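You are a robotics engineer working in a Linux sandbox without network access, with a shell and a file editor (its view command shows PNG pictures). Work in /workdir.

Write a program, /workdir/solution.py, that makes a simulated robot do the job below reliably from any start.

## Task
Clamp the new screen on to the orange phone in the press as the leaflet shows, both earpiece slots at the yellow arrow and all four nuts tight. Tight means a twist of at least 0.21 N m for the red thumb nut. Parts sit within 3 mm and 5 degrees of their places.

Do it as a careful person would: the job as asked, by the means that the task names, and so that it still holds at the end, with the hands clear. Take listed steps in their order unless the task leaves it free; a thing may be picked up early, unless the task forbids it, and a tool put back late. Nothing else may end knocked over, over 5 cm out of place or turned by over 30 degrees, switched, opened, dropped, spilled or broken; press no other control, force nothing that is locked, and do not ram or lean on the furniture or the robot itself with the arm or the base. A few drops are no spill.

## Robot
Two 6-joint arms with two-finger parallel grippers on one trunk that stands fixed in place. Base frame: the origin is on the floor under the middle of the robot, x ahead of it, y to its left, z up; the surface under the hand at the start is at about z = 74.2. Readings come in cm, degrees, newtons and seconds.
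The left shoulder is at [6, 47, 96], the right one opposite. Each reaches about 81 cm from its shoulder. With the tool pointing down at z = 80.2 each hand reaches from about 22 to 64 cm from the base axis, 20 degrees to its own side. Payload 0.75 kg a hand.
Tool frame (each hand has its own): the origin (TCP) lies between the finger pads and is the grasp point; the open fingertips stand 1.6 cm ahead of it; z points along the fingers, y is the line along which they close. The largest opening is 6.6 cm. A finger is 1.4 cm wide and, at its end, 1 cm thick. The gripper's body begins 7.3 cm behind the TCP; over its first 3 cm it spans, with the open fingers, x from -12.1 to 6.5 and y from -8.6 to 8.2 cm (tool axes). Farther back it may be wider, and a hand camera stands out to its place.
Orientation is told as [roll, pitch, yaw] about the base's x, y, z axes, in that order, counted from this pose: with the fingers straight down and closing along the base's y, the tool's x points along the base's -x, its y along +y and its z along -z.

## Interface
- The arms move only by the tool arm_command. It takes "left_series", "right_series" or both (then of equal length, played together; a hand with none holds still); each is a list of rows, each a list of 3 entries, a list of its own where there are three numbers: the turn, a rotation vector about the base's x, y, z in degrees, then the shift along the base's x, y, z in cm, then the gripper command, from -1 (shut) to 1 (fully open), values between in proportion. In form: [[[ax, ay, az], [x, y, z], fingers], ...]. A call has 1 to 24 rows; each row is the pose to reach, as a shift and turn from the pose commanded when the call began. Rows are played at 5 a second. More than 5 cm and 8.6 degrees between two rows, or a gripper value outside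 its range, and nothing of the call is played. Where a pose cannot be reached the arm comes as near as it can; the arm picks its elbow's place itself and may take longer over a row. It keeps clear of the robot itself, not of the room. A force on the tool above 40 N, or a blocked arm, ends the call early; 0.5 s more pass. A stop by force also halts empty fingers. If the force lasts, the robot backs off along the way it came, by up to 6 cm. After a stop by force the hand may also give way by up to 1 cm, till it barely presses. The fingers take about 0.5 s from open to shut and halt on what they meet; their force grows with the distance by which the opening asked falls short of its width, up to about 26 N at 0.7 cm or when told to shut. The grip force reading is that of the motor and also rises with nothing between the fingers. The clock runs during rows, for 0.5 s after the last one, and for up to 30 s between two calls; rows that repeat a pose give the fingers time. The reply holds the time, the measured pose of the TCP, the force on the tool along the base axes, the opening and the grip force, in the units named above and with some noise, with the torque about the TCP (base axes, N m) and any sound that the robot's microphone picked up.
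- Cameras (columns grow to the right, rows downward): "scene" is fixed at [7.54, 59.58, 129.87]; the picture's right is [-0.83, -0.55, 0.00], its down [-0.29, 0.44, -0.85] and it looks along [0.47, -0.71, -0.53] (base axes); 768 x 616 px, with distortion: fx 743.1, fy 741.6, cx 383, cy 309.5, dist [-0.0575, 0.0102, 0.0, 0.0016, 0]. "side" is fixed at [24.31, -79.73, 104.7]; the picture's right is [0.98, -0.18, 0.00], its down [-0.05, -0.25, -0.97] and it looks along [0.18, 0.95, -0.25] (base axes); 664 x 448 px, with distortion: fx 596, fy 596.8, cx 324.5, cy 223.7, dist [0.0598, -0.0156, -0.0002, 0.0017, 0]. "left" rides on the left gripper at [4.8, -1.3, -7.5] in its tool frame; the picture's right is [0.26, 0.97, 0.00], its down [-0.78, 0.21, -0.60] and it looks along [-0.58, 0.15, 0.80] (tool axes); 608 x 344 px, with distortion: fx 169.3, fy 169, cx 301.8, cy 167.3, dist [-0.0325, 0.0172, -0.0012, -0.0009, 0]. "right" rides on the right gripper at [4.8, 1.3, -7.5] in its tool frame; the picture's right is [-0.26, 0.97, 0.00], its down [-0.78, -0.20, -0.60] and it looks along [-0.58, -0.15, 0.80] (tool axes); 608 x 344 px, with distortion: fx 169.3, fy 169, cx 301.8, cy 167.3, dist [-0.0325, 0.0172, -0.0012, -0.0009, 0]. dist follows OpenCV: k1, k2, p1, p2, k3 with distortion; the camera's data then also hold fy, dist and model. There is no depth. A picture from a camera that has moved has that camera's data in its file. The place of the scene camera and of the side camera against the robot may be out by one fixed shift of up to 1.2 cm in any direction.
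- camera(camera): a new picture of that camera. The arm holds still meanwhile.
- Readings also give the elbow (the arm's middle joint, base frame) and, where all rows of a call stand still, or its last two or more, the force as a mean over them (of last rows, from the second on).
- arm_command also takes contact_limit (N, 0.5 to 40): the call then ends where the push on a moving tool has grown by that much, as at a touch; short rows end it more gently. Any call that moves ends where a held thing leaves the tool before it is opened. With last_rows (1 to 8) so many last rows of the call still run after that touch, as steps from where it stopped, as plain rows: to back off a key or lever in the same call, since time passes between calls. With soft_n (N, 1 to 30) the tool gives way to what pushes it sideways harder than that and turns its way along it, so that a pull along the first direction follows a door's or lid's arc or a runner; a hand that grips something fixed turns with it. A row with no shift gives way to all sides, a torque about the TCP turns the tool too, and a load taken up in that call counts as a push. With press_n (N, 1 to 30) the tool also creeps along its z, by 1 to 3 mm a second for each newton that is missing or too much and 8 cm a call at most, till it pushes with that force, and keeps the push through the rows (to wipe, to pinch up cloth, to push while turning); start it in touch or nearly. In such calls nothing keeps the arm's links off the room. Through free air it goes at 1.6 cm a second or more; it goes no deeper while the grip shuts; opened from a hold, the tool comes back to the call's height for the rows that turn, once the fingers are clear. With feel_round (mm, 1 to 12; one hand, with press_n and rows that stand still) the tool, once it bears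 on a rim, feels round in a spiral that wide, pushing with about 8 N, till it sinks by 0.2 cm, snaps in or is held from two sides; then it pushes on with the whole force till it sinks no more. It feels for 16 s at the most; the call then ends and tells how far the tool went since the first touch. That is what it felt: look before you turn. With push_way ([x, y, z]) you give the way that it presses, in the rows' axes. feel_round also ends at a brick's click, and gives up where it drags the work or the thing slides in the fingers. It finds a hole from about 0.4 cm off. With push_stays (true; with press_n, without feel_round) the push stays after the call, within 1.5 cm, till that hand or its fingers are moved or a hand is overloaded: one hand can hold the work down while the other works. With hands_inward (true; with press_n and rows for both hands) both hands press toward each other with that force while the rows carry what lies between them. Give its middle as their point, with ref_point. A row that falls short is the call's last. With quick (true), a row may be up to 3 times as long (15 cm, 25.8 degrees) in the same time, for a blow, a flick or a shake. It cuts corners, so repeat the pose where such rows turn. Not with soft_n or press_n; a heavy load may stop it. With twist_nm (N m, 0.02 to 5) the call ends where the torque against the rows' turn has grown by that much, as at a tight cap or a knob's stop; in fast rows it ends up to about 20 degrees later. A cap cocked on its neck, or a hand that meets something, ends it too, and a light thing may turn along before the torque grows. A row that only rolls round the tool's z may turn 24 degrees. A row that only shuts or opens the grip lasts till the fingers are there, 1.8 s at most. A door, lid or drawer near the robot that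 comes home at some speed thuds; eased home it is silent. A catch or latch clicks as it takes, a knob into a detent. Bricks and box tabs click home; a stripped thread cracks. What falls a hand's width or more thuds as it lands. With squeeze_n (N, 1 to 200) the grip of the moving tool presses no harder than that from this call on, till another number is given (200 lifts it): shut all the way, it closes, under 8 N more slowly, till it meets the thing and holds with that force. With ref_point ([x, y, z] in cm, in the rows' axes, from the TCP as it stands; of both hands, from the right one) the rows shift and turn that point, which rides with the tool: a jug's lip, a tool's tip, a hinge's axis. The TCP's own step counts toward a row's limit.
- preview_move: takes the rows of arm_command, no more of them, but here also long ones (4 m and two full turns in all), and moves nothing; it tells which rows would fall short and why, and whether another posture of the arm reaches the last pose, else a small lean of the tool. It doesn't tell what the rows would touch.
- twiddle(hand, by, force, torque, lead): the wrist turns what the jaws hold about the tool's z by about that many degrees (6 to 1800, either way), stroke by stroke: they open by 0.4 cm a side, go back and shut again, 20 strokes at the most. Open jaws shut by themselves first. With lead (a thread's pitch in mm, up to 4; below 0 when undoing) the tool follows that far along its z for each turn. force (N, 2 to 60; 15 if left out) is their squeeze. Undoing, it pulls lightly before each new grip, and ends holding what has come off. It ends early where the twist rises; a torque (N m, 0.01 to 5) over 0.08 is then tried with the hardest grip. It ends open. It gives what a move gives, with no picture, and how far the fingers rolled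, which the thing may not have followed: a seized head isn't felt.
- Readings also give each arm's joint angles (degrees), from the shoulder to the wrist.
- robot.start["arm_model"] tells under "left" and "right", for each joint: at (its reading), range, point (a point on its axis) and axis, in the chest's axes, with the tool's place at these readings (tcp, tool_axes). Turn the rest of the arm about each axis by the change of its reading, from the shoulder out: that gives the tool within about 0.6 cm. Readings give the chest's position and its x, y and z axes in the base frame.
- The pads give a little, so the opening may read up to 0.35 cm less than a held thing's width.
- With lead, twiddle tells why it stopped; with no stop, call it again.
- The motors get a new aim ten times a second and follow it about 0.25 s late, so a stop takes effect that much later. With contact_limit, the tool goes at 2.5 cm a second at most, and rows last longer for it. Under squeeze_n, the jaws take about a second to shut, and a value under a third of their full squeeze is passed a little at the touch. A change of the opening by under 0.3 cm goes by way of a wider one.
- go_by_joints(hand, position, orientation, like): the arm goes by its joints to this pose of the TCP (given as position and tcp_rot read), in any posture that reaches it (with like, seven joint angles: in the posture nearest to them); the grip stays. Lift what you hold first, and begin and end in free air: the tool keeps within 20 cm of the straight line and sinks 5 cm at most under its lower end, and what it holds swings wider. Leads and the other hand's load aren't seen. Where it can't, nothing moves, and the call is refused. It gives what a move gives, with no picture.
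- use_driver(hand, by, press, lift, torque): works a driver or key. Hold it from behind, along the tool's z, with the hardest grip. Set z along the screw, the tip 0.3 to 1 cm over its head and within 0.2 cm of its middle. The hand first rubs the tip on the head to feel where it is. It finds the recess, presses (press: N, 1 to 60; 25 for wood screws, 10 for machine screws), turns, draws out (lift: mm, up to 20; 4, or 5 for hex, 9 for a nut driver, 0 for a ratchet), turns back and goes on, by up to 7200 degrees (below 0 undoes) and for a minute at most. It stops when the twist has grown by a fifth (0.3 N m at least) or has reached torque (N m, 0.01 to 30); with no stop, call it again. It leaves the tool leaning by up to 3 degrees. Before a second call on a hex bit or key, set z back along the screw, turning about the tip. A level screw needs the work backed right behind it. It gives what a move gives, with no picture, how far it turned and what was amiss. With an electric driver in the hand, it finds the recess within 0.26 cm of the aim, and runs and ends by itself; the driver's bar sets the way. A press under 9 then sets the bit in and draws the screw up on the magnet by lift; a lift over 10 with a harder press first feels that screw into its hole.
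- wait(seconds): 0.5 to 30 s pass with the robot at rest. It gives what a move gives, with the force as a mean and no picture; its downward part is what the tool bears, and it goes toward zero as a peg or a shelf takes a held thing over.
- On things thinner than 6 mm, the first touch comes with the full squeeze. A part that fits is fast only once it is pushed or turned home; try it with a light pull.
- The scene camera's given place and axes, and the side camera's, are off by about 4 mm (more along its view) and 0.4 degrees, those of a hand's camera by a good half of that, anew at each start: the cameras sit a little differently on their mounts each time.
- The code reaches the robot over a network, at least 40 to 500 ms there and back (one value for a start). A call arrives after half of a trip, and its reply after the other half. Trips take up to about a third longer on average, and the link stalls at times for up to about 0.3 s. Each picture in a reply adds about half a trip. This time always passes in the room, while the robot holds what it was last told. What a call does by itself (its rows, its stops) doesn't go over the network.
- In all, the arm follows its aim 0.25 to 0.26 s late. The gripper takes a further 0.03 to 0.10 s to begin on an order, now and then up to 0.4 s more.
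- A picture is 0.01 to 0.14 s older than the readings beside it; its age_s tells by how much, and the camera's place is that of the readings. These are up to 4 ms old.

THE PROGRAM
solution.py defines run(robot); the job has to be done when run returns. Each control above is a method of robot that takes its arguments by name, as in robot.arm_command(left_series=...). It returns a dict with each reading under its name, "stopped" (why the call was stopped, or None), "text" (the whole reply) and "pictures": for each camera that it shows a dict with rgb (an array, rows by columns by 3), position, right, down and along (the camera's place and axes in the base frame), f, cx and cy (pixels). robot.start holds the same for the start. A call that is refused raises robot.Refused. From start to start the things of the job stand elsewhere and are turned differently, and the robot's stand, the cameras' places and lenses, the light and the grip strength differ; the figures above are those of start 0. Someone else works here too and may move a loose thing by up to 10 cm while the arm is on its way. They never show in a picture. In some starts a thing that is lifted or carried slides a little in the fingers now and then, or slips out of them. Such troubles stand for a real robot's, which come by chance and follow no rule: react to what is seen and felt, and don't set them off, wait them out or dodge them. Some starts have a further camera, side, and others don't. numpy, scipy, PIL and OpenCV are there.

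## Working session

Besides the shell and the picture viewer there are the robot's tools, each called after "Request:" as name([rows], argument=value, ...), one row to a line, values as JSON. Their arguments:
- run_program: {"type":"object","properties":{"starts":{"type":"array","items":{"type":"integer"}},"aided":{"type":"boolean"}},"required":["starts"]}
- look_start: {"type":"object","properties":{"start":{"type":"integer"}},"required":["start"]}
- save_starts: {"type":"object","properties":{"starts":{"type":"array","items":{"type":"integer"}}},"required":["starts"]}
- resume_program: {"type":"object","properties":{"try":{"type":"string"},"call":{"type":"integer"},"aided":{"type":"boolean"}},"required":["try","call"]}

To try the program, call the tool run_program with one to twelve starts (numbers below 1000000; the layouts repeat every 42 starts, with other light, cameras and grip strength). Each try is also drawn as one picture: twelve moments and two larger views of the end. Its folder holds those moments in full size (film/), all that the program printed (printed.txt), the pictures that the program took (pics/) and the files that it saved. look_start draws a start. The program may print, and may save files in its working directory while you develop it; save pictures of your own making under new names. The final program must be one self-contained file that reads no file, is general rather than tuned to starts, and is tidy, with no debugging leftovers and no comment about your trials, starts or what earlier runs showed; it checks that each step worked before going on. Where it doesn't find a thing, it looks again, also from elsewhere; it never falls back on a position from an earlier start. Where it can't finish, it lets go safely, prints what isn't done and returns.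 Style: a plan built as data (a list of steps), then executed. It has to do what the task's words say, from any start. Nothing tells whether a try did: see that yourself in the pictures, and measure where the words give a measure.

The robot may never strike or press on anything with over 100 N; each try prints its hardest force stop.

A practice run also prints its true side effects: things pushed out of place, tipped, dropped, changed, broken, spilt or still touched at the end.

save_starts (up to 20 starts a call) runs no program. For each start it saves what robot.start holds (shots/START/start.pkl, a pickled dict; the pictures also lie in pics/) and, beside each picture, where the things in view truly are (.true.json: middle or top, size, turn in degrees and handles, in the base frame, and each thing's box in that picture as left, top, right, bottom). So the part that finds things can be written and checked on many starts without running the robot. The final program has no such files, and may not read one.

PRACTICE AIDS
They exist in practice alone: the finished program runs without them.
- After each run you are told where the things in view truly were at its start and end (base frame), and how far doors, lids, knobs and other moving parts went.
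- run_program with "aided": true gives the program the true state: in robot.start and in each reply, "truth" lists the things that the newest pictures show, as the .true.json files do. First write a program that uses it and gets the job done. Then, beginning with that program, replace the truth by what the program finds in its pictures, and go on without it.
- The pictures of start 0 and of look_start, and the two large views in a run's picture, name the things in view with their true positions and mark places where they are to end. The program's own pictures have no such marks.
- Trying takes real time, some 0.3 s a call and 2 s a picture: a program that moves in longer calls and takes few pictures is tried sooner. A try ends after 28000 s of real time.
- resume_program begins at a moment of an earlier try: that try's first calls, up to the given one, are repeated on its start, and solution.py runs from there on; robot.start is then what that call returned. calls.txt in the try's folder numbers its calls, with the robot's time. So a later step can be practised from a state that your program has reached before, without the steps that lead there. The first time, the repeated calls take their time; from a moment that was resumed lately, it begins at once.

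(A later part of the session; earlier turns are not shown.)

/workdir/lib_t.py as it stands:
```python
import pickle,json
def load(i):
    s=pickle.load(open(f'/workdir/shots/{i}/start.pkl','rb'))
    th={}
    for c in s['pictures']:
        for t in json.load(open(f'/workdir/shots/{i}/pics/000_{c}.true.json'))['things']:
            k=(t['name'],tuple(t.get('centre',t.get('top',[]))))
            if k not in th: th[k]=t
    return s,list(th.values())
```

```bash
cd /workdir; python3 -c "
import cv2,numpy as np
for k in range(3):
    ims=[]
    for i in range(k*12+1,k*12+13):
        a=cv2.imread(f'shots/{i}/pics/000_scene.png'); print(i,a.shape,end=' ')
        a=cv2.resize(a,(500,400),interpolation=cv2.INTER_AREA); cv2.putText(a,str(i),(5,25),0,0.8,(0,0,255),2); ims.append(a)
    cv2.imwrite(f'v/m{k}.png',np.vstack([np.hstack(ims[r*4:r*4+4]) for r in range(3)]))
"
python3 -c "
from lib_t import *
for i in range(0,46,3):
    s,T=load(i)
    print(i,[(c,p['rgb'].shape[:2],p['f']) for c,p in s['pictures'].items()], [ (t['name'][-5:],t['size']) for t in T if t['name'] in ('screen press','orange phone','new phone screen','clear press plate','screen rest')], [t['size'] for t in T if 'nut' in t['name']][0])
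"
```

```text
1 (616, 768, 3) 2 (616, 768, 3) 3 (616, 768, 3) 4 (616, 768, 3) 5 (616, 768, 3) 6 (616, 768, 3) 7 (616, 768, 3) 8 (616, 768, 3) 9 (616, 768, 3) 10 (616, 768, 3) 11 (616, 768, 3) 12 (616, 768, 3) 13 (616, 768, 3) 14 (616, 768, 3) 15 (616, 768, 3) 16 (616, 768, 3) 17 (616, 768, 3) 18 (616, 768, 3) 19 (616, 768, 3) 20 (616, 768, 3) 21 (616, 768, 3) 22 (616, 768, 3) 23 (616, 768, 3) 24 (616, 768, 3) 25 (616, 768, 3) 26 (616, 768, 3) 27 (616, 768, 3) 28 (616, 768, 3) 29 (616, 768, 3) 30 (616, 768, 3) 31 (616, 768, 3) 32 (616, 768, 3) 33 (616, 768, 3) 34 (616, 768, 3) 35 (616, 768, 3) 36 (616, 768, 3) 0 [('scene', (616, 768), 743.1), ('right', (344, 608), 169.3), ('left', (344, 608), 169.3), ('side', (448, 664), 596.0)] [('press', [17.2, 12.0, 4.7]), ('phone', [12.4, 5.8, 0.8]), ('creen', [12.4, 5.8, 0.5]), ('plate', [14.0, 11.2, 3.6]), (' rest', [10.0, 5.6, 1.2])] [2.8, 2.8, 1.7]
3 [('scene', (616, 768), 734.9), ('right', (344, 608), 169.3), ('left', (344, 608), 169.3), ('side', (448, 664), 597.2)] [('press', [17.2, 12.0, 4.7]), ('phone', [12.4, 5.8, 0.8]), ('creen', [12.4, 5.8, 0.5]), ('plate', [14.0, 11.2, 3.6]), (' rest', [10.0, 5.6, 1.2])] [2.8, 2.8, 1.7]
6 [('scene', (616, 768), 718.6), ('right', (344, 608), 169.3), ('left', (344, 608), 169.3), ('side', (448, 664), 573.3)] [('press', [17.2, 12.0, 4.7]), ('phone', [12.4, 5.8, 0.8]), ('creen', [12.4, 5.8, 0.5]), ('plate', [14.0, 11.2, 3.6]), (' rest', [10.0, 5.6, 1.2])] [2.8, 2.8, 1.7]
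9 [('scene', (616, 768), 720.0), ('right', (344, 608), 169.3), ('left', (344, 608), 169.3), ('side', (448, 664), 597.2)] [('press', [17.2, 12.0, 4.7]), ('phone', [12.4, 5.8, 0.8]), ('creen', [12.4, 5.8, 0.5]), ('plate', [14.0, 11.2, 3.6]), (' rest', [10.0, 5.6, 1.2])] [2.8, 2.8, 1.7]
12 [('scene', (616, 768), 635.2), ('right', (344, 608), 169.3), ('left', (344, 608), 169.3), ('side', (448, 664), 597.2)] [('press', [17.2, 12.0, 4.7]), ('phone', [12.4, 5.8, 0.8]), ('creen', [12.4, 5.8, 0.5]), ('plate', [14.0, 11.2, 3.6]), (' rest', [10.0, 5.6, 1.2])] [2.8, 2.8, 1.7]
15 [('scene', (616, 768), 696.9), ('right', (344, 608), 169.3), ('left', (344, 608), 169.3), ('side', (448, 664), 597.2)] [('press', [17.2, 12.0, 4.7]), ('phone', [12.4, 5.8, 0.8]), ('creen', [12.4, 5.8, 0.5]), ('plate', [14.0, 11.2, 3.6]), (' rest', [10.0, 5.6, 1.2])] [2.8, 2.8, 1.7]
18 [('scene', (616, 768), 778.5), ('right', (344, 608), 169.3), ('left', (344, 608), 169.3), ('side', (448, 664), 597.2)] [('press', [17.2, 12.0, 4.7]), ('phone', [12.4, 5.8, 0.8]), ('creen', [12.4, 5.8, 0.5]), ('plate', [14.0, 11.2, 3.6]), (' rest', [10.0, 5.6, 1.2])] [2.8, 2.8, 1.7]
21 [('scene', (616, 768), 671.3), ('right', (344, 608), 169.3), ('left', (344, 608), 169.3), ('side', (448, 664), 597.2)] [('press', [17.2, 12.0, 4.7]), ('phone', [12.4, 5.8, 0.8]), ('creen', [12.4, 5.8, 0.5]), ('plate', [14.0, 11.2, 3.6]), (' rest', [10.0, 5.6, 1.2])] [2.8, 2.8, 1.7]
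24 [('scene', (616, 768), 647.4), ('right', (344, 608), 169.3), ('left', (344, 608), 169.3), ('side', (448, 664), 545.5)] [('press', [17.2, 12.0, 4.7]), ('phone', [12.4, 5.8, 0.8]), ('creen', [12.4, 5.8, 0.5]), ('plate', [14.0, 11.2, 3.6]), (' rest', [10.0, 5.6, 1.2])] [2.8, 2.8, 1.7]
27 [('scene', (616, 768), 718.5), ('right', (344, 608), 169.3), ('left', (344, 608), 169.3), ('side', (448, 664), 597.2)] [('press', [17.2, 12.0, 4.7]), ('phone', [12.4, 5.8, 0.8]), ('creen', [12.4, 5.8, 0.5]), ('plate', [14.0, 11.2, 3.6])] [2.8, 2.8, 1.7]
30 [('scene', (616, 768), 717.3), ('right', (344, 608), 169.3), ('left', (344, 608), 169.3), ('side', (448, 664), 597.2)] [('press', [17.2, 12.0, 4.7]), ('phone', [12.4, 5.8, 0.8]), ('creen', [12.4, 5.8, 0.5]), ('plate', [14.0, 11.2, 3.6]), (' rest', [10.0, 5.6, 1.2])] [2.8, 2.8, 1.7]
33 [('scene', (616, 768), 719.1), ('right', (344, 608), 169.3), ('left', (344, 608), 169.3), ('side', (448, 664), 597.2)] [('press', [17.2, 12.0, 4.7]), ('phone', [12.4, 5.8, 0.8]), ('creen', [12.4, 5.8, 0.5]), ('plate', [14.0, 11.2, 3.6]), (' rest', [10.0, 5.6, 1.2])] [2.8, 2.8, 1.7]
36 [('scene', (616, 768), 684.4), ('right', (344, 608), 169.3), ('left', (344, 608), 169.3), ('side', (448, 664), 597.2)] [('press', [17.2, 12.0, 4.7]), ('phone', [12.4, 5.8, 0.8]), ('creen', [12.4, 5.8, 0.5]), ('plate', [14.0, 11.2, 3.6]), (' rest', [10.0, 5.6, 1.2])] [2.8, 2.8, 1.7]
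39 [('scene', (616, 768), 778.5), ('right', (344, 608), 169.3), ('left', (344, 608), 169.3), ('side', (448, 664), 591.6)] [('press', [17.2, 12.0, 4.7]), ('phone', [12.4, 5.8, 0.8]), ('creen', [12.4, 5.8, 0.5]), ('plate', [14.0, 11.2, 3.6]), (' rest', [10.0, 5.6, 1.2])] [2.8, 2.8, 1.7]
42 [('scene', (616, 768), 778.5), ('right', (344, 608), 169.3), ('left', (344, 608), 169.3), ('side', (448, 664), 597.2)] [('press', [17.2, 12.0, 4.7]), ('phone', [12.4, 5.8, 0.8]), ('creen', [12.4, 5.8, 0.5]), ('plate', [14.0, 11.2, 3.6]), (' rest', [10.0, 5.6, 1.2])] [2.8, 2.8, 1.7]
45 [('scene', (616, 768), 778.5), ('right', (344, 608), 169.3), ('left', (344, 608), 169.3), ('side', (448, 664), 556.8)] [('press', [17.2, 12.0, 4.7]), ('phone', [12.4, 5.8, 0.8]), ('creen', [12.4, 5.8, 0.5]), ('plate', [14.0, 11.2, 3.6]), (' rest', [10.0, 5.6, 1.2])] [2.8, 2.8, 1.7]
```

View /workdir/v/m0.png

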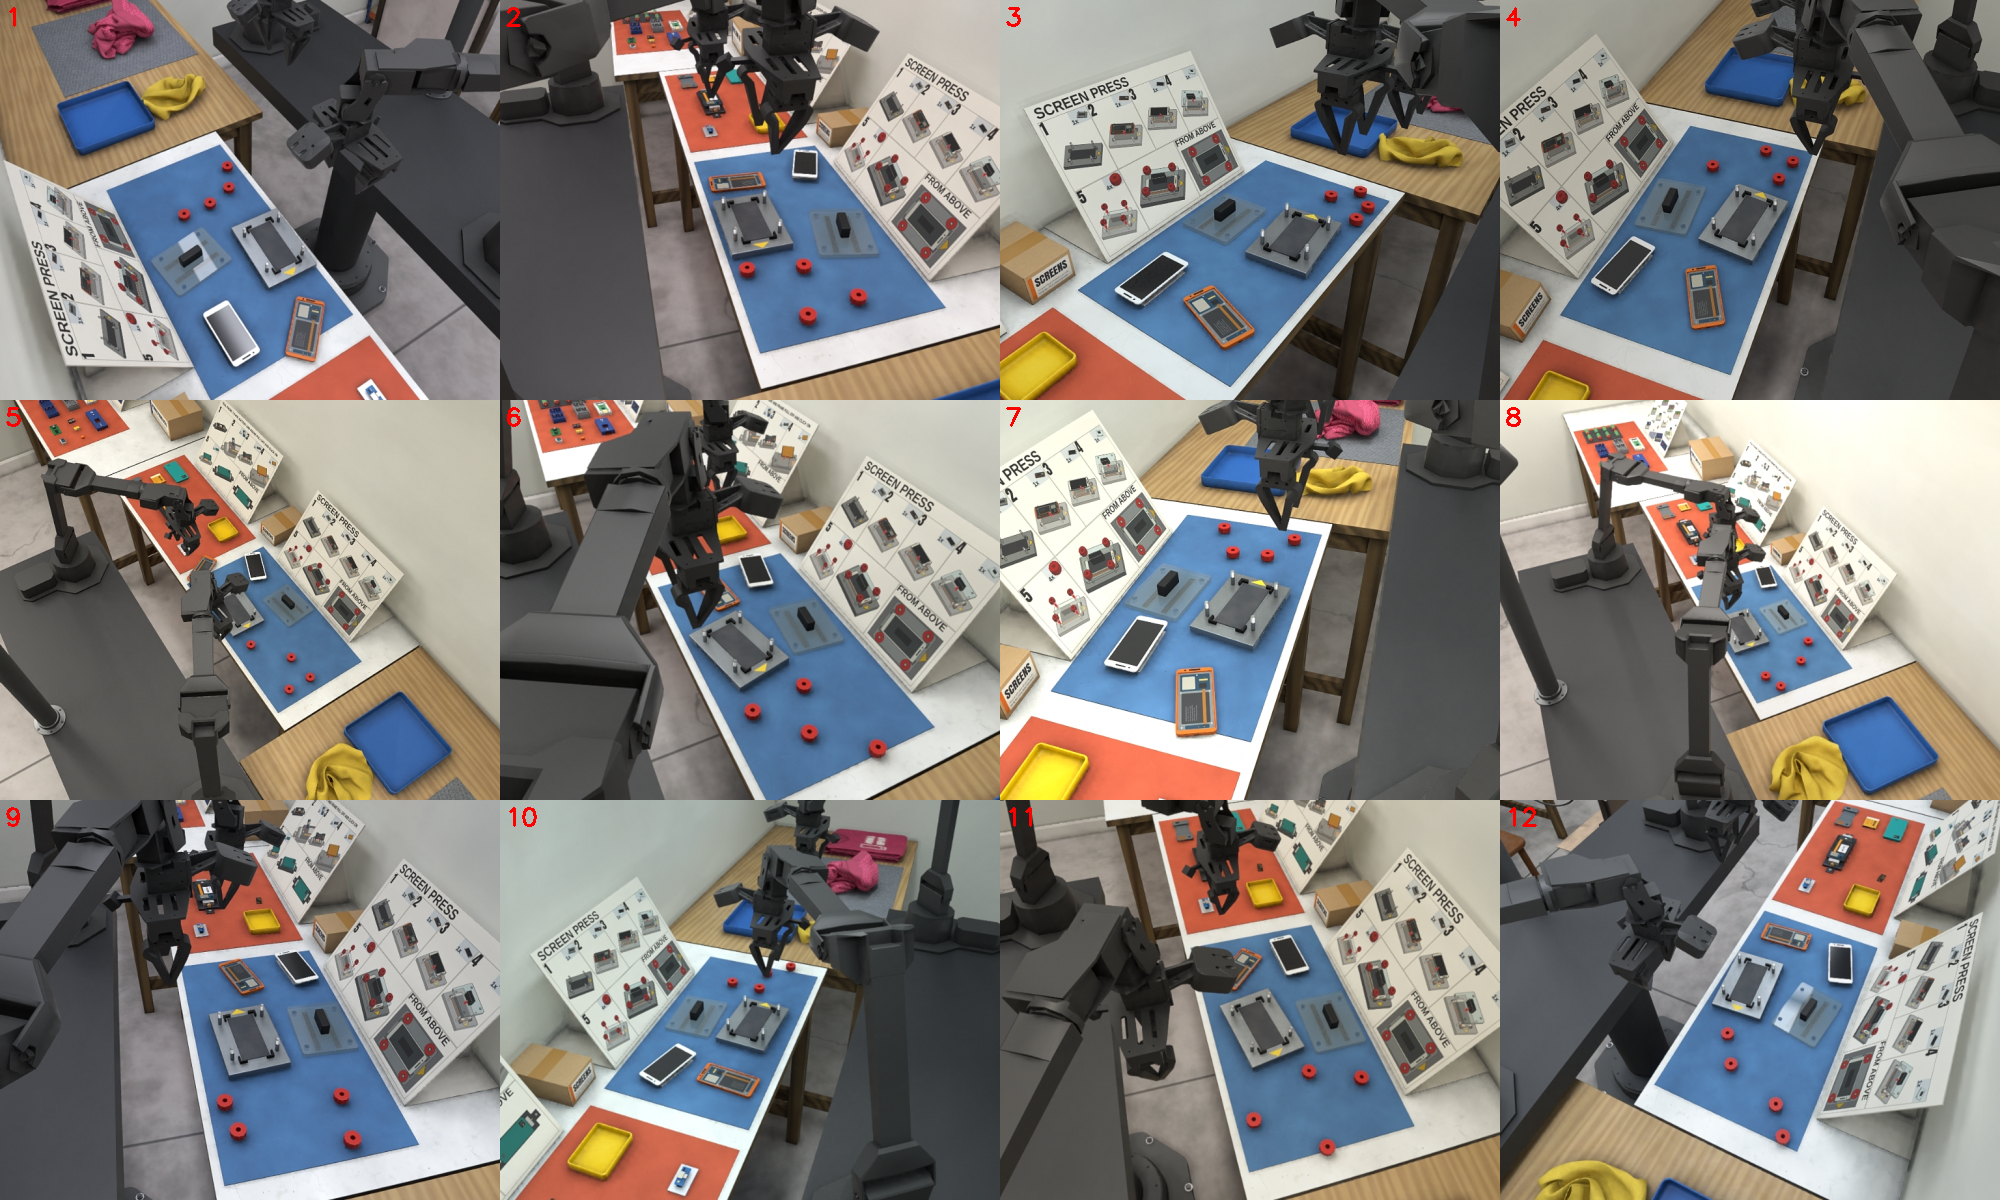

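View /workdir/v/m1.png

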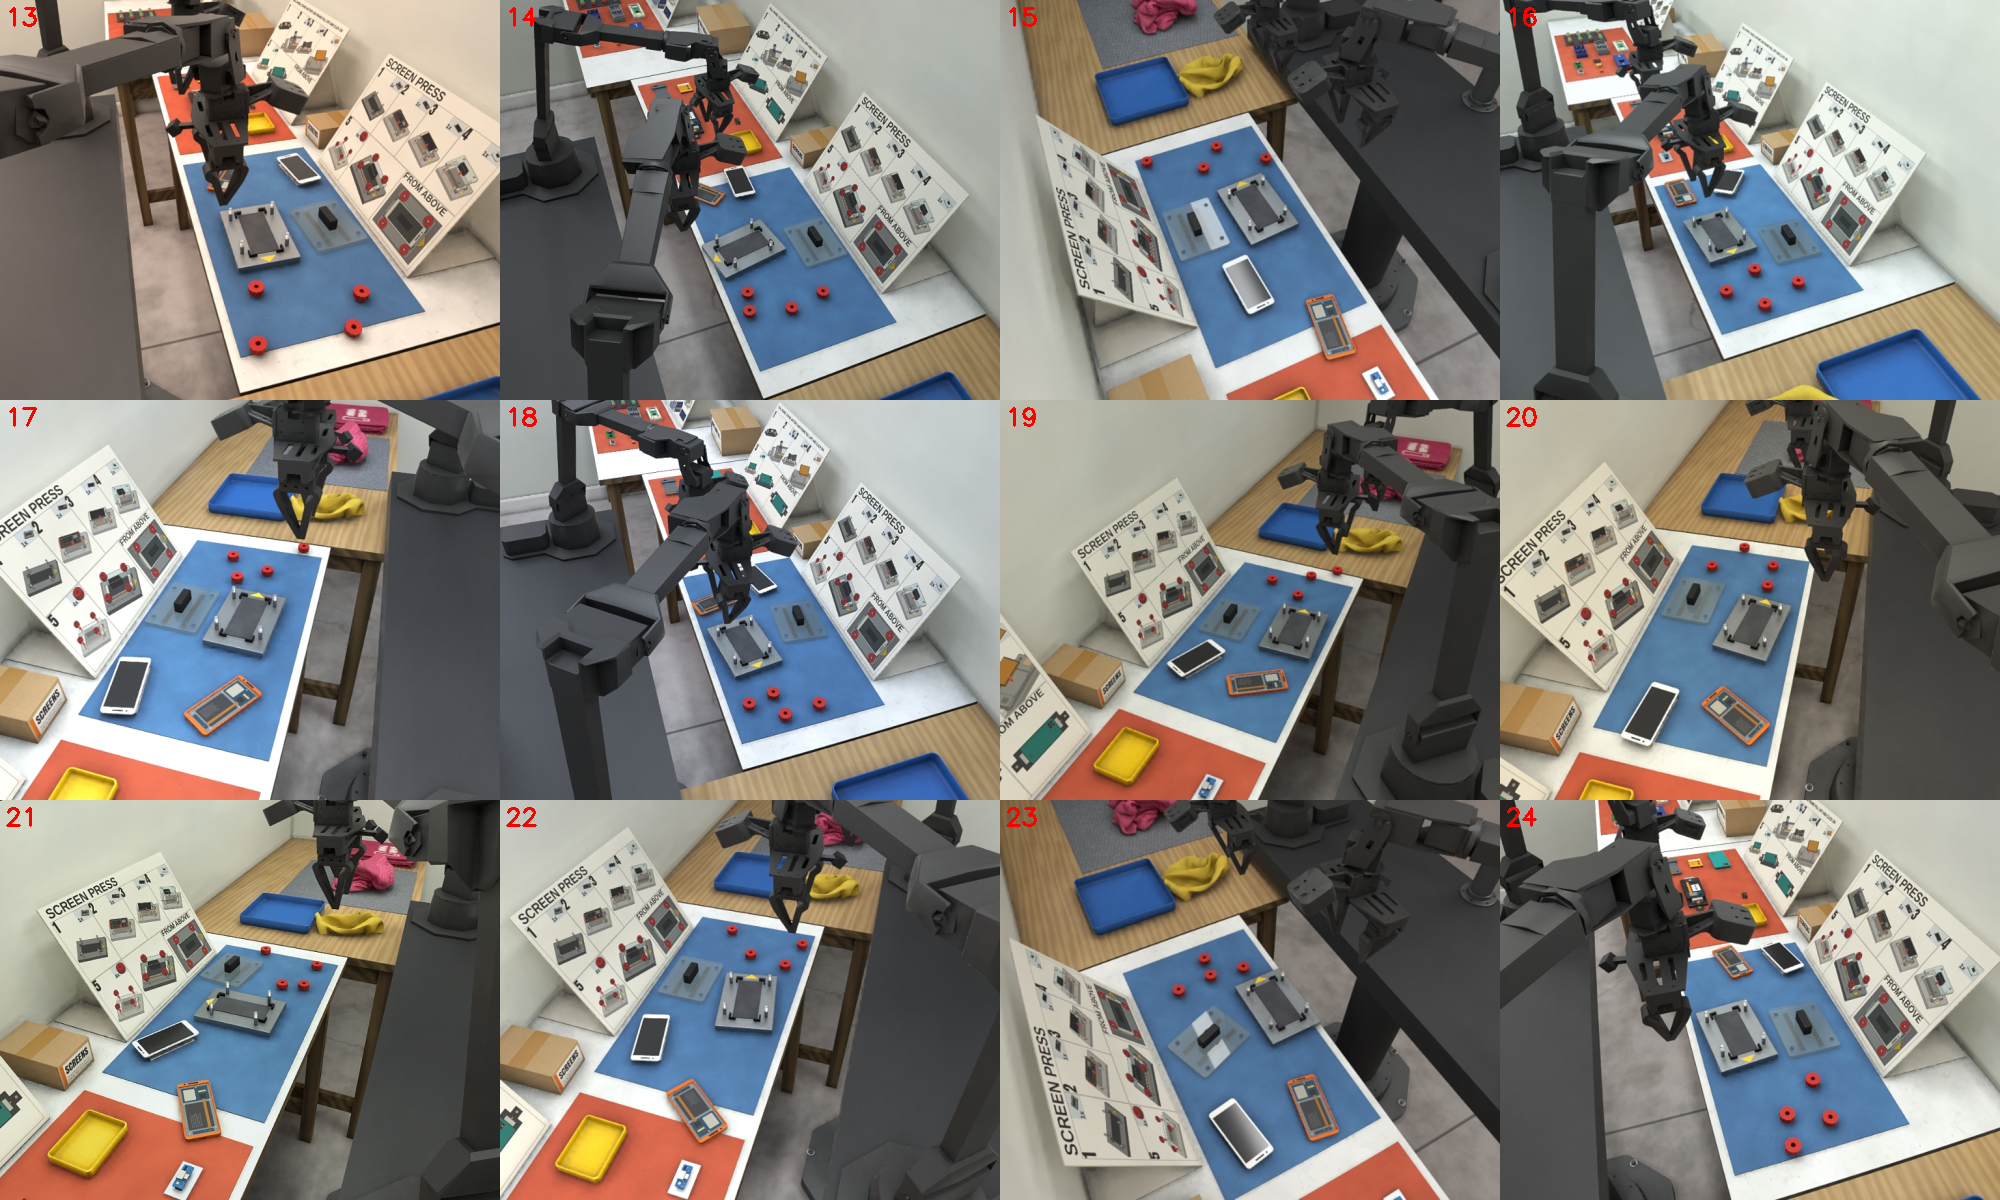

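Request:
look_start(start=21)

```text
time_s: 0.0
left_position: [27.81, 7.66, 107.24]
left_tcp_rot: [0.8, 0.5, -0.3]
left_contact_force: [-0.3, -0.8, 1.1]
left_moment: [0.03, 0.01, -0.01]
left_width: 6.6
left_grasp_force: 0.0
left_joint angles: [61.0, 19.8, 0.0, 60.6, 0.1, 100.6, 60.7]
left_elbow: [13.82, 33.34, 122.14]
right_position: [32.03, -14.78, 104.69]
right_tcp_rot: [-0.7, 0.5, 0.3]
right_contact_force: [0.0, -1.1, -0.8]
right_moment: [0.03, 0.0, 0.01]
right_width: 6.6
right_grasp_force: 0.1
right_joint angles: [51.0, 11.3, 0.0, 77.9, 0.0, 91.7, 50.7]
right_elbow: [13.29, -37.72, 124.25]
chest position: [0.0, 0.01, 96.0]
chest axes: [[1.0, 0.0, 0.0], [0.0, 1.0, 0.0], [0.0, 0.0, 1.0]]
pictures: runs/004_start21/pics/000_scene.png, runs/004_start21/pics/000_right.png, runs/004_start21/pics/000_left.png, runs/004_start21/pics/000_side.png
```

```bash
cd /workdir; python3 -c "
from lib_t import *
import numpy as np
L=np.array([6,47]);R=np.array([6,-47])
for i in range(42):
    s,T=load(i)
    g=lambda n:[t for t in T if t['name']==n]
    p=g('screen press')[0]; c=np.array(p['centre'][:2]); a=np.radians(p['yaw']); u=np.array([np.cos(a),np.sin(a)]); v=np.array([-u[1],u[0]])
    d=lambda q:'%.0f/%.0f'%(np.linalg.norm(q-L),np.linalg.norm(q-R))
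    st=[c+sx*5.5*u+sy*4.3*v for sx in(1,-1) for sy in(1,-1)]
    print(i,s['arm_model']['left']['point'][1][:2],'press',d(c),p['yaw'],'studs',[d(q) for q in st],'worst %.1f'%max(min(np.linalg.norm(q-L),np.linalg.norm(q-R)) for q in st),*[n.split()[-1]+' '+d(np.array(g(n)[0]['centre'][:2])) for n in('orange phone','new phone screen','clear press plate')],'nuts',[round(np.linalg.norm(np.array(t['centre'][:2])-R)) for t in g('red thumb nut')])
" | tr -d "'"
```

```text
0 [6.0, 47.0] press 64/53 -86.0 studs [71/53, 67/46, 62/60, 57/55] worst 60.1 phone 46/70 screen 57/81 plate 71/67 nuts [39, 44, 63, 36]
1 [6.0, 47.0] press 48/73 88.0 studs [41/76, 48/80, 48/66, 55/70] worst 54.8 phone 43/92 screen 57/93 plate 65/78 nuts [50, 57, 67, 63]
2 [6.0, 47.0] press 58/57 -90.0 studs [65/55, 60/50, 56/64, 51/59] worst 56.0 phone 46/71 screen 59/82 plate 74/63 nuts [44, 41, 50, 50]
3 [6.0, 47.0] press 62/62 -85.0 studs [69/61, 64/55, 60/69, 55/63] worst 61.5 phone 47/81 screen 59/89 plate 72/74 nuts [48, 44, 51, 44]
4 [6.0, 47.0] press 57/60 -98.0 studs [63/57, 58/53, 56/67, 50/63] worst 57.1 phone 44/76 screen 59/85 plate 67/71 nuts [41, 45, 47, 59]
5 [6.0, 47.0] press 55/68 -92.0 studs [62/66, 56/61, 55/75, 48/70] worst 62.2 phone 42/86 screen 61/87 plate 72/73 nuts [54, 50, 55, 44]
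6 [6.0, 47.0] press 54/64 -77.0 studs [60/63, 57/57, 51/70, 47/65] worst 60.4 phone 44/81 screen 52/89 plate 65/74 nuts [57, 49, 48, 51]
7 [6.0, 47.0] press 54/64 -99.0 studs [61/61, 55/57, 54/71, 47/67] worst 60.7 phone 41/83 screen 56/83 plate 66/72 nuts [50, 42, 56, 55]
8 [6.0, 47.0] press 51/65 -90.0 studs [58/63, 53/58, 50/72, 44/68] worst 57.9 phone 38/88 screen 55/94 plate 62/75 nuts [47, 45, 66, 57]
9 [6.0, 47.0] press 52/67 93.0 studs [45/69, 51/74, 54/60, 59/65] worst 59.2 phone 43/86 screen 55/93 plate 64/77 nuts [51, 47, 62, 56]
10 [6.0, 47.0] press 61/57 -94.0 studs [68/55, 63/50, 60/64, 54/59] worst 59.8 phone 46/73 screen 56/80 plate 69/68 nuts [45, 38, 49, 55]
11 [6.0, 47.0] press 56/70 -80.0 studs [63/69, 58/63, 55/77, 49/71] worst 63.0 phone 46/84 screen 57/92 plate 69/78 nuts [50, 53, 64, 69]
12 [6.0, 47.0] press 52/63 -86.0 studs [59/62, 54/56, 51/70, 45/66] worst 59.1 phone 41/81 screen 57/86 plate 64/72 nuts [53, 59, 51, 60]
13 [6.0, 47.0] press 59/60 -91.0 studs [66/59, 61/53, 58/67, 52/62] worst 58.6 phone 42/79 screen 58/86 plate 69/70 nuts [47, 37, 57, 50]
14 [6.0, 47.0] press 53/71 -169.0 studs [53/64, 46/70, 59/72, 53/78] worst 59.5 phone 37/90 screen 48/95 plate 69/79 nuts [58, 53, 58, 65]
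15 [6.0, 47.0] press 58/62 -86.0 studs [65/61, 60/55, 56/69, 51/63] worst 60.6 phone 38/88 screen 54/81 plate 68/71 nuts [46, 47, 55, 61]
16 [6.0, 47.0] press 56/62 -86.0 studs [63/61, 58/55, 54/69, 49/64] worst 60.8 phone 38/80 screen 51/85 plate 71/66 nuts [53, 45, 44, 54]
17 [6.0, 47.0] press 57/63 -93.0 studs [64/61, 59/56, 57/70, 50/65] worst 61.1 phone 42/80 screen 57/90 plate 68/71 nuts [50, 37, 57, 55]
18 [6.0, 47.0] press 57/59 -83.0 studs [64/58, 60/52, 55/66, 51/60] worst 58.2 phone 43/73 screen 51/84 plate 65/73 nuts [48, 45, 52, 43]
19 [6.0, 47.0] press 49/67 -88.0 studs [56/65, 51/60, 49/74, 42/70] worst 56.4 phone 39/85 screen 54/91 plate 61/78 nuts [58, 61, 50, 42]
20 [6.0, 47.0] press 61/56 -99.0 studs [68/54, 62/50, 60/63, 54/59] worst 60.4 phone 44/74 screen 54/85 plate 75/64 nuts [46, 42, 56, 47]
21 [6.0, 47.0] press 62/63 1.0 studs [63/70, 69/64, 55/63, 62/56] worst 63.9 phone 41/85 screen 60/81 plate 80/59 nuts [50, 38, 45, 50]
22 [6.0, 47.0] press 54/64 -79.0 studs [61/63, 57/57, 52/70, 47/65] worst 61.2 phone 38/89 screen 57/86 plate 68/70 nuts [49, 40, 54, 55]
23 [6.0, 47.0] press 55/57 -89.0 studs [62/55, 58/50, 53/64, 48/60] worst 55.3 phone 43/80 screen 56/87 plate 65/69 nuts [48, 49, 53, 60]
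24 [6.0, 47.0] press 58/64 -84.0 studs [65/64, 60/57, 56/71, 51/66] worst 63.6 phone 48/88 screen 61/93 plate 70/73 nuts [52, 48, 61, 57]
25 [6.0, 47.0] press 55/70 -76.0 studs [62/70, 57/63, 53/76, 48/70] worst 61.7 phone 43/95 screen 58/91 plate 69/78 nuts [57, 47, 64, 66]
26 [6.0, 47.0] press 57/65 -92.0 studs [64/63, 58/58, 56/71, 50/67] worst 62.8 phone 46/80 screen 60/81 plate 81/64 nuts [48, 42, 54, 47]
27 [6.0, 47.0] press 65/56 96.0 studs [58/57, 63/63, 68/49, 72/56] worst 62.9 phone 52/78 screen 65/85 plate 75/70 nuts [47, 48, 55, 61]
28 [6.0, 47.0] press 64/55 -95.0 studs [71/53, 66/48, 63/62, 57/57] worst 61.6 phone 53/68 screen 61/81 plate 75/65 nuts [44, 34, 60, 45]
29 [6.0, 47.0] press 64/67 -91.0 studs [71/66, 65/60, 64/74, 57/69] worst 66.1 phone 46/85 screen 60/87 plate 86/69 nuts [54, 51, 57, 43]
30 [6.0, 47.0] press 48/69 82.0 studs [41/73, 49/76, 48/62, 55/66] worst 54.9 phone 40/82 screen 52/87 plate 63/77 nuts [64, 47, 52, 50]
31 [6.0, 47.0] press 55/63 -93.0 studs [62/61, 57/56, 54/70, 48/66] worst 60.7 phone 42/79 screen 51/89 plate 73/65 nuts [49, 40, 52, 57]
32 [6.0, 47.0] press 46/72 -90.0 studs [53/70, 47/65, 46/79, 39/75] worst 52.8 phone 35/95 screen 56/92 plate 62/78 nuts [55, 56, 59, 52]
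33 [6.0, 47.0] press 56/70 -86.0 studs [63/69, 58/63, 56/77, 49/72] worst 63.2 phone 37/93 screen 56/94 plate 69/78 nuts [62, 54, 62, 58]
34 [6.0, 47.0] press 60/58 -87.0 studs [67/57, 63/51, 58/65, 53/59] worst 58.2 phone 47/82 screen 62/82 plate 70/68 nuts [48, 38, 58, 46]
35 [6.0, 47.0] press 58/58 -58.0 studs [64/61, 63/52, 53/64, 52/57] worst 60.6 phone 41/75 screen 52/83 plate 72/68 nuts [43, 41, 57, 51]
36 [6.0, 47.0] press 54/61 -87.0 studs [61/60, 57/54, 53/68, 47/64] worst 59.9 phone 38/88 screen 54/86 plate 67/70 nuts [48, 39, 49, 53]
37 [6.0, 47.0] press 53/66 -88.0 studs [60/64, 55/59, 52/73, 46/68] worst 60.3 phone 44/88 screen 59/83 plate 67/70 nuts [48, 58, 59, 50]
38 [6.0, 47.0] press 66/55 -91.0 studs [73/54, 68/48, 64/62, 59/56] worst 61.6 phone 51/66 screen 54/81 plate 77/63 nuts [44, 38, 51, 58]
39 [6.0, 47.0] press 65/64 -100.0 studs [72/62, 65/57, 65/71, 58/67] worst 65.4 phone 46/86 screen 64/86 plate 91/59 nuts [45, 46, 52, 41]
40 [6.0, 47.0] press 53/72 -76.0 studs [60/72, 56/65, 52/79, 46/73] worst 60.1 phone 42/91 screen 61/93 plate 68/79 nuts [57, 47, 56, 54]
41 [6.0, 47.0] press 61/54 -85.0 studs [68/53, 64/47, 59/61, 54/55] worst 58.6 phone 41/73 screen 56/76 plate 73/64 nuts [43, 37, 57, 42]
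```

```bash
cd /workdir; cat > dev.py <<'E'
"""Development helpers (not part of the final program)."""
import numpy as np, pickle, os
from scipy.spatial.transform import Rotation as Rot
R0=np.diag([-1.,1,-1])
def rpy2R(rpy): return Rot.from_euler('xyz',rpy,degrees=True).as_matrix()@R0
def R2rpy(R): return Rot.from_matrix(R@R0).as_euler('xyz',degrees=True)
def rv(v): return Rot.from_rotvec(np.array(v,float),degrees=True).as_matrix()
def torv(R): return Rot.from_matrix(R).as_rotvec(degrees=True)
class Rec:
    def __init__(s,robot):
        s.r=robot; s.log=[('start',{},robot.start)]; s.last=robot.start; s.start=robot.start; s.Refused=robot.Refused
    def __getattr__(s,n):
        f=getattr(s.r,n)
        def g(**k):
            o=f(**k); s.log.append((n,k,o))
            if isinstance(o,dict) and 'left_position' in o: s.last=o
            return o
        return g
    def save(s,n='log.pkl'): pickle.dump(s.log,open(n,'wb'))
def pose(o,h): return np.array(o[h+'_position'],float),rpy2R(o[h+'_tcp_rot'])
def rel(r,h,dp,dr=(0,0,0),g=1,step=3.,hold=0,**k):
    dp=np.array(dp,float);dr=np.array(dr,float)
    n=int(max(1,np.ceil(np.linalg.norm(dp)/step),np.ceil(np.linalg.norm(dr)/8.)))
    m=int(np.ceil(n/(24-hold))); n=int(np.ceil(n/m))
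    for _ in range(m):
        rows=[[list(dr/m*(i+1)/n),list(dp/m*(i+1)/n),g] for i in range(n)]
        o=r.arm_command(**{h+'_series':rows+[rows[-1]]*hold},**k)
    return o
def go(r,h,p,R,g=1,it=1,**k):
    for _ in range(it):
        p0,Ra=pose(r.last,h)
        o=rel(r,h,np.array(p)-p0,torv(R@Ra.T),g,**k)
        p1,R1=pose(o,h)
        print(h,'go',np.round(p,1),'err',np.round(p1-p,2),np.round(torv(R1@R.T),1),'F',o[h+'_contact_force'],o['stopped'],np.round(o[h+'_joint angles']))
    return o
def th(o,n): return [t for t in o['truth'] if t['name']==n]
E
cat > solution.py <<'E'
import sys,os
sys.path.insert(0,'/workdir')
from dev import *
def run(robot):
    r=Rec(robot)
    print(os.getcwd(), type(robot.start['truth']), str(robot.start['truth'])[:300])
    try: main(r)
    finally: r.save()
def main(r):
    o=go(r,'right',[38,-8,90],rpy2R([0,0,0]),it=2); print(o['text'], o['pictures'].keys())
    r.camera(camera='right'); r.camera(camera='scene'); r.camera(camera='side')
    o=go(r,'right',[40,-8,82],rpy2R([0,0,0]),it=2); r.camera(camera='right')
    o=go(r,'right',[40,-8,83],rpy2R([0,0,90]),it=2); r.camera(camera='right');r.camera(camera='scene'); r.camera(camera='side')
    o=go(r,'right',[41,-3,82],rpy2R([0,0,90]),it=1); r.camera(camera='right')
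    o=go(r,'right',[41,-12,82],rpy2R([0,0,90]),it=1); r.camera(camera='right')
    o=go(r,'right',[53,-7,84],rv([25,-25,0])@rpy2R([0,0,45]),it=2); r.camera(camera='right');r.camera(camera='scene'); r.camera(camera='side')
    o=go(r,'right',[44,-25,86],rpy2R([0,0,45]),it=1); r.camera(camera='right')
    o=go(r,'right',[44,-25,79],rpy2R([0,0,45]),it=2); r.camera(camera='right')
    o=r.preview_move(right_series=[[[0,0,0],[5,5,0],1],[[0,0,0],[10,20,0],1],[[0,0,0],[15,25,0],1]]); print(o)
    o=go(r,'right',[36,-30,95],rpy2R([0,0,0]),it=1)
    o=go(r,'left',[39.4,14.8,88],rpy2R([0,0,-21]),it=2); r.camera(camera='left')
    o=go(r,'left',[39.4,14.8,79],rpy2R([0,0,-21]),it=2); r.camera(camera='left');r.camera(camera='scene'); r.camera(camera='side')
    o=go(r,'left',[54.7,18.1,88],rpy2R([0,0,-117]),it=2); r.camera(camera='left')
    o=go(r,'left',[54.7,18.1,80],rpy2R([0,0,-117]),it=2); r.camera(camera='left');r.camera(camera='scene'); r.camera(camera='side')
    o=go(r,'left',[50,18.1,88],rpy2R([0,0,-117]),g=-1); o=r.camera(camera='left'); print(o['text'],o.keys())
E
```

```text
(no output)
```

Request:
run_program(starts=[0], aided=true)

```text
start 0: the program ran to its end; ended at 41 s after 47 calls; force stops 0; side effects: none; picture: runs/005_start0/film.png
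truly, at the start (base frame, cm): screen press middle [40.7, -6.7, 76.5], turned -86.0 degrees; orange phone middle [39.4, 14.8, 74.6], turned 159.0 degrees; new phone screen middle [54.7, 18.1, 75.6], turned 63.0 degrees; clear press plate middle [56.6, -2.4, 76.0], turned -83.0 degrees; red thumb nut middle [36.1, -22.7, 75.0], turned 51.0 degrees; red thumb nut middle [43.9, -24.9, 75.0], turned -128.0 degrees; red thumb nut middle [60.2, -15.3, 75.0], turned 30.0 degrees; red thumb nut middle [37.0, -29.1, 75.0], turned 16.0 degrees; screen rest middle [54.7, 18.1, 74.8], turned -117.0 degrees; press leaflet middle [74.9, -6.0, 87.3], turned -90.0 degrees; new port board middle [39.0, 37.0, 75.6], turned 0.0 degrees
truly, at the end (base frame, cm): screen press middle [40.7, -6.7, 76.5], turned -86.0 degrees; orange phone middle [39.4, 14.8, 74.6], turned 159.0 degrees; new phone screen middle [54.7, 18.1, 75.6], turned 63.0 degrees; clear press plate middle [56.6, -2.4, 76.0], turned -83.0 degrees; red thumb nut middle [36.1, -22.7, 75.0], turned 51.0 degrees; red thumb nut middle [43.9, -24.9, 75.0], turned -128.0 degrees; red thumb nut middle [60.2, -15.3, 75.0], turned 30.0 degrees; red thumb nut middle [37.0, -29.1, 75.0], turned 16.0 degrees; screen rest middle [54.7, 18.1, 74.8], turned -117.0 degrees; yellow scrap tray middle [55.5, 37.0, 75.1], turned -90.0 degrees; new port board middle [39.0, 37.0, 75.6], turned 0.0 degrees; board rest middle [39.0, 37.0, 74.8], turned -90.0 degrees; screen carton middle [75.0, 25.0, 77.0], turned -88.0 degrees; press leaflet middle [74.9, -6.0, 87.3], turned -90.0 degrees; yellow cloth middle [33.2, -59.7, 75.8]; blue tray middle [55.5, -60.5, 75.5], turned -90.0 degrees
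], 'yaw': 51.0, 'tilt': 0, 'foot_top_z': [74.2, 75.9]}, {'name': 'red thumb nut', 'centre': [43.9, -24.9, 75.0], 'size': [2.8, 2.8, 1.7], 'yaw': -128.0, 'tilt': 0, 'foot_top_z': [74.2, 75.9]}, {'name': 'red thumb nut', 'centre': [60.2, -15.3, 75.0], 'size': [2.8, 2.8, 1.7], 'yaw': 30.0, 'tilt': 0, 'foot_top_z': [74.2, 75.9]}, {'name': 'red thumb nut', 'centre': [37.0, -29.1, 75.0], 'size': [2.8, 2.8, 1.7], 'yaw': 16.0, 'tilt': 0, 'foot_top_z': [74.2, 75.9]}, {'name': 'press leaflet', 'centre': [74.9, -6.0, 87.3], 'size': [42.0, 19.3, 26.5], 'yaw': -90.0, 'tilt': 0, 'foot_top_z': [74.0, 100.5]}, {'name': 'yellow cloth', 'centre': [33.2, -59.7, 75.8], 'corners': [[23.6, -59.9, 74.1], [30.5, -70.3, 74.1], [44.2, -63.3, 74.5], [41.2, -51.7, 74.1]], 'top_z': 80.3}, {'name': 'blue tray', 'centre': [55.5, -60.5, 75.5], 'size': [22.5, 22.5, 3.0], 'yaw': -90.0, 'tilt': 0, 'foot_top_z': [74.0, 77.0]}, {'name': 'screen rest', 'centre': [54.7, 18.1, 74.8], 'size': [10.0, 5.6, 1.2], 'yaw': -117.0, 'tilt': 0, 'foot_top_z': [74.2, 75.4]}, {'name': 'new port board', 'centre': [39.0, 37.0, 75.6], 'size': [1.6, 3.8, 0.4], 'yaw': 0.0, 'tilt': 0, 'foot_top_z': [75.4, 75.8]}], 'pictures': {}}
right go [ 36 -30  95] err [ 0.23 -0.09 -0.35] [-0.6  0.6  0.6] F [9.5, 5.5, -0.6] None [ 29.   2.   0. 110.  -0.  69.  29.]
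left go [39.4 14.8 88. ] err [-0.16  0.22  0.59] [-0.9  0.2  0.2] F [1.7, -1.9, 5.5] None [44. 26.  0. 88.  1. 66. 22.]
left go [39.4 14.8 88. ] err [-0.18  0.27 -0.4 ] [ 0.1  0.8 -0.1] F [-8.1, 8.5, 1.0] None [44. 27.  0. 87.  0. 66. 22.]
left go [39.4 14.8 79. ] err [ 0.29 -0.27  0.22] [-0.3 -0.5 -0. ] F [2.7, -1.4, 2.9] None [44. 36.  0. 90. -0. 53. 23.]
left go [39.4 14.8 79. ] err [ 0.02 -0.03 -0.09] [ 0.1 -0.3  0. ] F [2.3, -1.9, 3.8] None [44. 36.  0. 91. -0. 53. 23.]
left go [54.7 18.1 88. ] err [-0.46 -0.04 -0.57] [0.1 1.2 0.3] F [-17.8, 11.4, -0.7] None [ 31.  50.   0.  46.   0.  85. -86.]
left go [54.7 18.1 88. ] err [ 0.03 -0.05  0.01] [ 0.   0.5 -0.2] F [-18.4, 11.4, -2.0] None [ 31.  50.   0.  44.   0.  86. -87.]
left go [54.7 18.1 80. ] err [0.23 0.11 0.48] [-0.3 -0.6 -0.3] F [1.9, -2.0, 4.9] None [ 30.  54.   0.  52.  -0.  73. -87.]
left go [54.7 18.1 80. ] err [-0.07  0.24 -0.36] [0.3 0.4 0.2] F [-16.0, 10.7, 3.2] None [ 30.  55.   0.  52.  -0.  73. -86.]
left go [50.  18.1 88. ] err [ 0.22 -0.33 -1.14] [ 0.5  0.4 -0.2] F [16.9, -10.1, -2.4] None [ 34.  41.   0.  64.  -0.  76. -84.]
taken dict_keys(['stopped', 'text', 'taken', 'truth', 'pictures'])
```

```bash
cd /workdir; ls runs/005_start0 runs/005_start0/pics | tr '\n' ' '; cut -c1-220 runs/005_start0/printed.txt | head -48; python3 -c "
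import pickle
L=pickle.load(open('runs/005_start0/log.pkl','rb'))
for n,k,o in L:
    if n=='preview_move': print({a:b for a,b in o.items() if a!='truth'})
"; head -5 runs/005_start0/calls.txt | cut -c1-200
```

```text
runs/005_start0: calls.txt film film.png log.pkl pics printed.txt solution.py  runs/005_start0/pics: 000_left.json 000_left.png 000_right.json 000_right.png 000_scene.json 000_scene.png 000_side.json 000_side.png 003_right.json 003_right.png 004_scene.json 004_scene.png 005_side.json 005_side.png 008_right.json 008_right.png 012_right.json 012_right.png 013_scene.json 013_scene.png 014_side.json 014_side.png 016_right.json 016_right.png 018_right.json 018_right.png 022_right.json 022_right.png 023_scene.json 023_scene.png 024_side.json 024_side.png 026_right.json 026_right.png 029_right.json 029_right.png 036_left.json 036_left.png 039_left.json 039_left.png 040_scene.json 040_scene.png 041_side.json 041_side.png 044_left.json 044_left.png 048_left.json 048_left.png 049_scene.json 049_scene.png 050_side.json 050_side.png 052_left.json 052_left.png /workdir/runs/005_start0 <class 'list'> [{'name': 'screen press', 'centre': [40.7, -6.7, 76.5], 'size': [17.2, 12.0, 4.7], 'yaw': -86.0, 'tilt': 0, 'foot_top_z': [74.2, 78.9]}, {'name': 'orange phone', 'centre': [39.4, 1
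right go [38 -8 90] err [-0.39 -0.28 -0.04] [-0.4  0.2  0.1] F [-6.9, -8.4, 0.7] None [51. 33.  0. 73.  0. 75. 51.]
right go [38 -8 90] err [ 0.    0.19 -0.03] [ 0.1 -0.2  0.1] F [-9.6, -12.1, -1.9] None [51. 34.  0. 71.  0. 75. 51.]
time_s: 2.7
left_position: [28.23, 5.76, 105.91]
left_tcp_rot: [1.0, 0.5, -0.3]
left_contact_force: [-4.6, 9.6, -6.0]
left_moment: [-0.27, -0.09, 0.0]
left_width: 6.6
left_grasp_force: 0.1
left_joint angles: [61.7, 24.0, 0.0, 56.5, 0.0, 100.6, 61.4]
left_elbow: [14.27, 31.56, 120.92]
right_position: [38.0, -7.81, 89.97]
right_tcp_rot: [0.1, -0.2, 0.1]
right_contact_force: [-9.6, -12.1, -1.9]
right_moment: [0.22, -0.09, -0.02]
right_width: 6.63
right_grasp_force: 0.0
right_joint angles: [50.8, 33.6, 0.0, 71.4, 0.0, 74.8, 50.7]
right_elbow: [19.67, -30.34, 117.75]
right joints allow a turn about the tool's z of: [120.0, -220.0]
chest position: [-0.02, -0.0, 96.0]
chest axes: [[1.0, 0.0, 0.0], [0.0, 1.0, 0.0], [0.0, 0.0, 1.0]] dict_keys([])
right go [40 -8 82] err [0.24 0.16 0.49] [ 0.5 -0.6 -0.2] F [1.9, 2.9, 3.4] None [49. 41.  0. 72. -0. 66. 49.]
right go [40 -8 82] err [ 0.08 -0.03 -0.07] [ 0.1 -0.2 -0.1] F [2.8, 2.1, 4.5] None [49. 42.  0. 73. -0. 65. 49.]
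right go [40 -8 83] err [-0.27 -0.38 -0.95] [-1.   1.4 -0. ] F [-4.2, -4.4, -1.2] None [ 49.  42.   0.  72.   0.  68. -41.]
right go [40 -8 83] err [-0.12 -0.27 -0.75] [-0.9  1.  -0.1] F [-0.1, -0.1, -3.9] None [ 49.  42.   0.  72.   0.  68. -41.]
right go [41 -3 82] err [0.15 0.36 1.03] [ 1.1 -1.1  0.5] F [-11.9, -15.3, 0.0] None [ 52.  51.   0.  54.  -0.  74. -39.]
right go [ 41 -12  82] err [-0.05 -0.09 -0.8 ] [-0.6  0.4 -0.1] F [12.5, 12.3, -3.8] None [ 45.  39.   0.  80.  -0.  62. -45.]
right go [53 -7 84] err [-0.24  0.12  0.59] [-0.6 -0.2 -0.6] F [-10.6, -9.8, 1.6] None [40. 40.  0. 79.  5. 26. -8.]
right go [53 -7 84] err [0.21 0.02 0.17] [ 0.  -0.7 -0.1] F [-7.5, -6.0, 2.4] None [ 39.  40.   0.  79.   7.  25. -11.]
right go [ 44 -25  86] err [ 0.52  0.26 -0.41] [ 0.3  0.4 -0.6] F [11.5, 6.5, -4.1] None [ 30.  26.   0.  94.   0.  61. -15.]
right go [ 44 -25  79] err [-0.04  0.06  1.16] [ 0.2 -0.8  0.2] F [2.3, 1.7, 4.5] None [ 30.  30.   0.  98.  -0.  50. -15.]
right go [ 44 -25  79] err [-0.24 -0.06 -0.09] [-0.1 -0.2  0.2] F [-0.3, -1.0, 3.8] None [ 30.  32.   0.  99.  -0.  49. -15.]
{'stopped': None, 'text': 'right hand would fall short: row 2, 3 (row 2: joint 2 at its end (1 is at the shoulder); short by 3.8 cm and 0.0 degrees; no clear posture reaches the last pose from here)', 'right hand would f
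right go [ 36 -30  95] err [ 0.23 -0.09 -0.35] [-0.6  0.6  0.6] F [9.5, 5.5, -0.6] None [ 29.   2.   0. 110.  -0.  69.  29.]
left go [39.4 14.8 88. ] err [-0.16  0.22  0.59] [-0.9  0.2  0.2] F [1.7, -1.9, 5.5] None [44. 26.  0. 88.  1. 66. 22.]
left go [39.4 14.8 88. ] err [-0.18  0.27 -0.4 ] [ 0.1  0.8 -0.1] F [-8.1, 8.5, 1.0] None [44. 27.  0. 87.  0. 66. 22.]
left go [39.4 14.8 79. ] err [ 0.29 -0.27  0.22] [-0.3 -0.5 -0. ] F [2.7, -1.4, 2.9] None [44. 36.  0. 90. -0. 53. 23.]
left go [39.4 14.8 79. ] err [ 0.02 -0.03 -0.09] [ 0.1 -0.3  0. ] F [2.3, -1.9, 3.8] None [44. 36.  0. 91. -0. 53. 23.]
left go [54.7 18.1 88. ] err [-0.46 -0.04 -0.57] [0.1 1.2 0.3] F [-17.8, 11.4, -0.7] None [ 31.  50.   0.  46.   0.  85. -86.]
left go [54.7 18.1 88. ] err [ 0.03 -0.05  0.01] [ 0.   0.5 -0.2] F [-18.4, 11.4, -2.0] None [ 31.  50.   0.  44.   0.  86. -87.]
left go [54.7 18.1 80. ] err [0.23 0.11 0.48] [-0.3 -0.6 -0.3] F [1.9, -2.0, 4.9] None [ 30.  54.   0.  52.  -0.  73. -87.]
left go [54.7 18.1 80. ] err [-0.07  0.24 -0.36] [0.3 0.4 0.2] F [-16.0, 10.7, 3.2] None [ 30.  55.   0.  52.  -0.  73. -86.]
left go [50.  18.1 88. ] err [ 0.22 -0.33 -1.14] [ 0.5  0.4 -0.2] F [16.9, -10.1, -2.4] None [ 34.  41.   0.  64.  -0.  76. -84.]
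taken dict_keys(['stopped', 'text', 'taken', 'truth', 'pictures'])
{'stopped': None, 'text': 'right hand would fall short: row 2, 3 (row 2: joint 2 at its end (1 is at the shoulder); short by 3.8 cm and 0.0 degrees; no clear posture reaches the last pose from here)', 'right hand would fall short': 'row 2, 3 (row 2: joint 2 at its end (1 is at the shoulder); short by 3.8 cm and 0.0 degrees; no clear posture reaches the last pose from here)', 'pictures': {}}
1 1.9 s arm_command
2 2.7 s arm_command
3 2.9 s camera
4 3.1 s camera
5 3.4 s camera
```

```bash
cd /workdir; cat > mont.py <<'E'
import cv2,numpy as np,sys
def mont(files,out,cols=2,scale=1.0,crop=None):
    ims=[]
    for f in files:
        a=cv2.imread(f) if isinstance(f,str) else f
        if crop: a=a[crop[1]:crop[3],crop[0]:crop[2]]
        a=cv2.resize(a,None,fx=scale,fy=scale,interpolation=cv2.INTER_CUBIC if scale>1 else cv2.INTER_AREA)
        if isinstance(f,str): cv2.putText(a,f.split('/')[-1][:-4],(4,16),0,0.5,(0,0,255),1)
        ims.append(a)
    H=max(a.shape[0] for a in ims);W=max(a.shape[1] for a in ims)
    ims=[cv2.copyMakeBorder(a,0,H-a.shape[0],0,W-a.shape[1],0) for a in ims]
    while len(ims)%cols: ims.append(ims[0]*0)
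    cv2.imwrite(out,np.vstack([np.hstack(ims[i:i+cols]) for i in range(0,len(ims),cols)]))
E
python3 -c "
from mont import *
d='runs/005_start0/pics/'
mont([d+n+'.png' for n in ['003_right','008_right','012_right','016_right','018_right','022_right']],'v/a.png',2,1.5)
mont([d+n+'.png' for n in ['026_right','029_right','039_left','044_left','048_left','052_left']],'v/b.png',2,1.5)
mont([d+n+'.png' for n in ['005_side','014_side','024_side','050_side']],'v/c.png',2,1.2)
"
```

```text
(no output)
```

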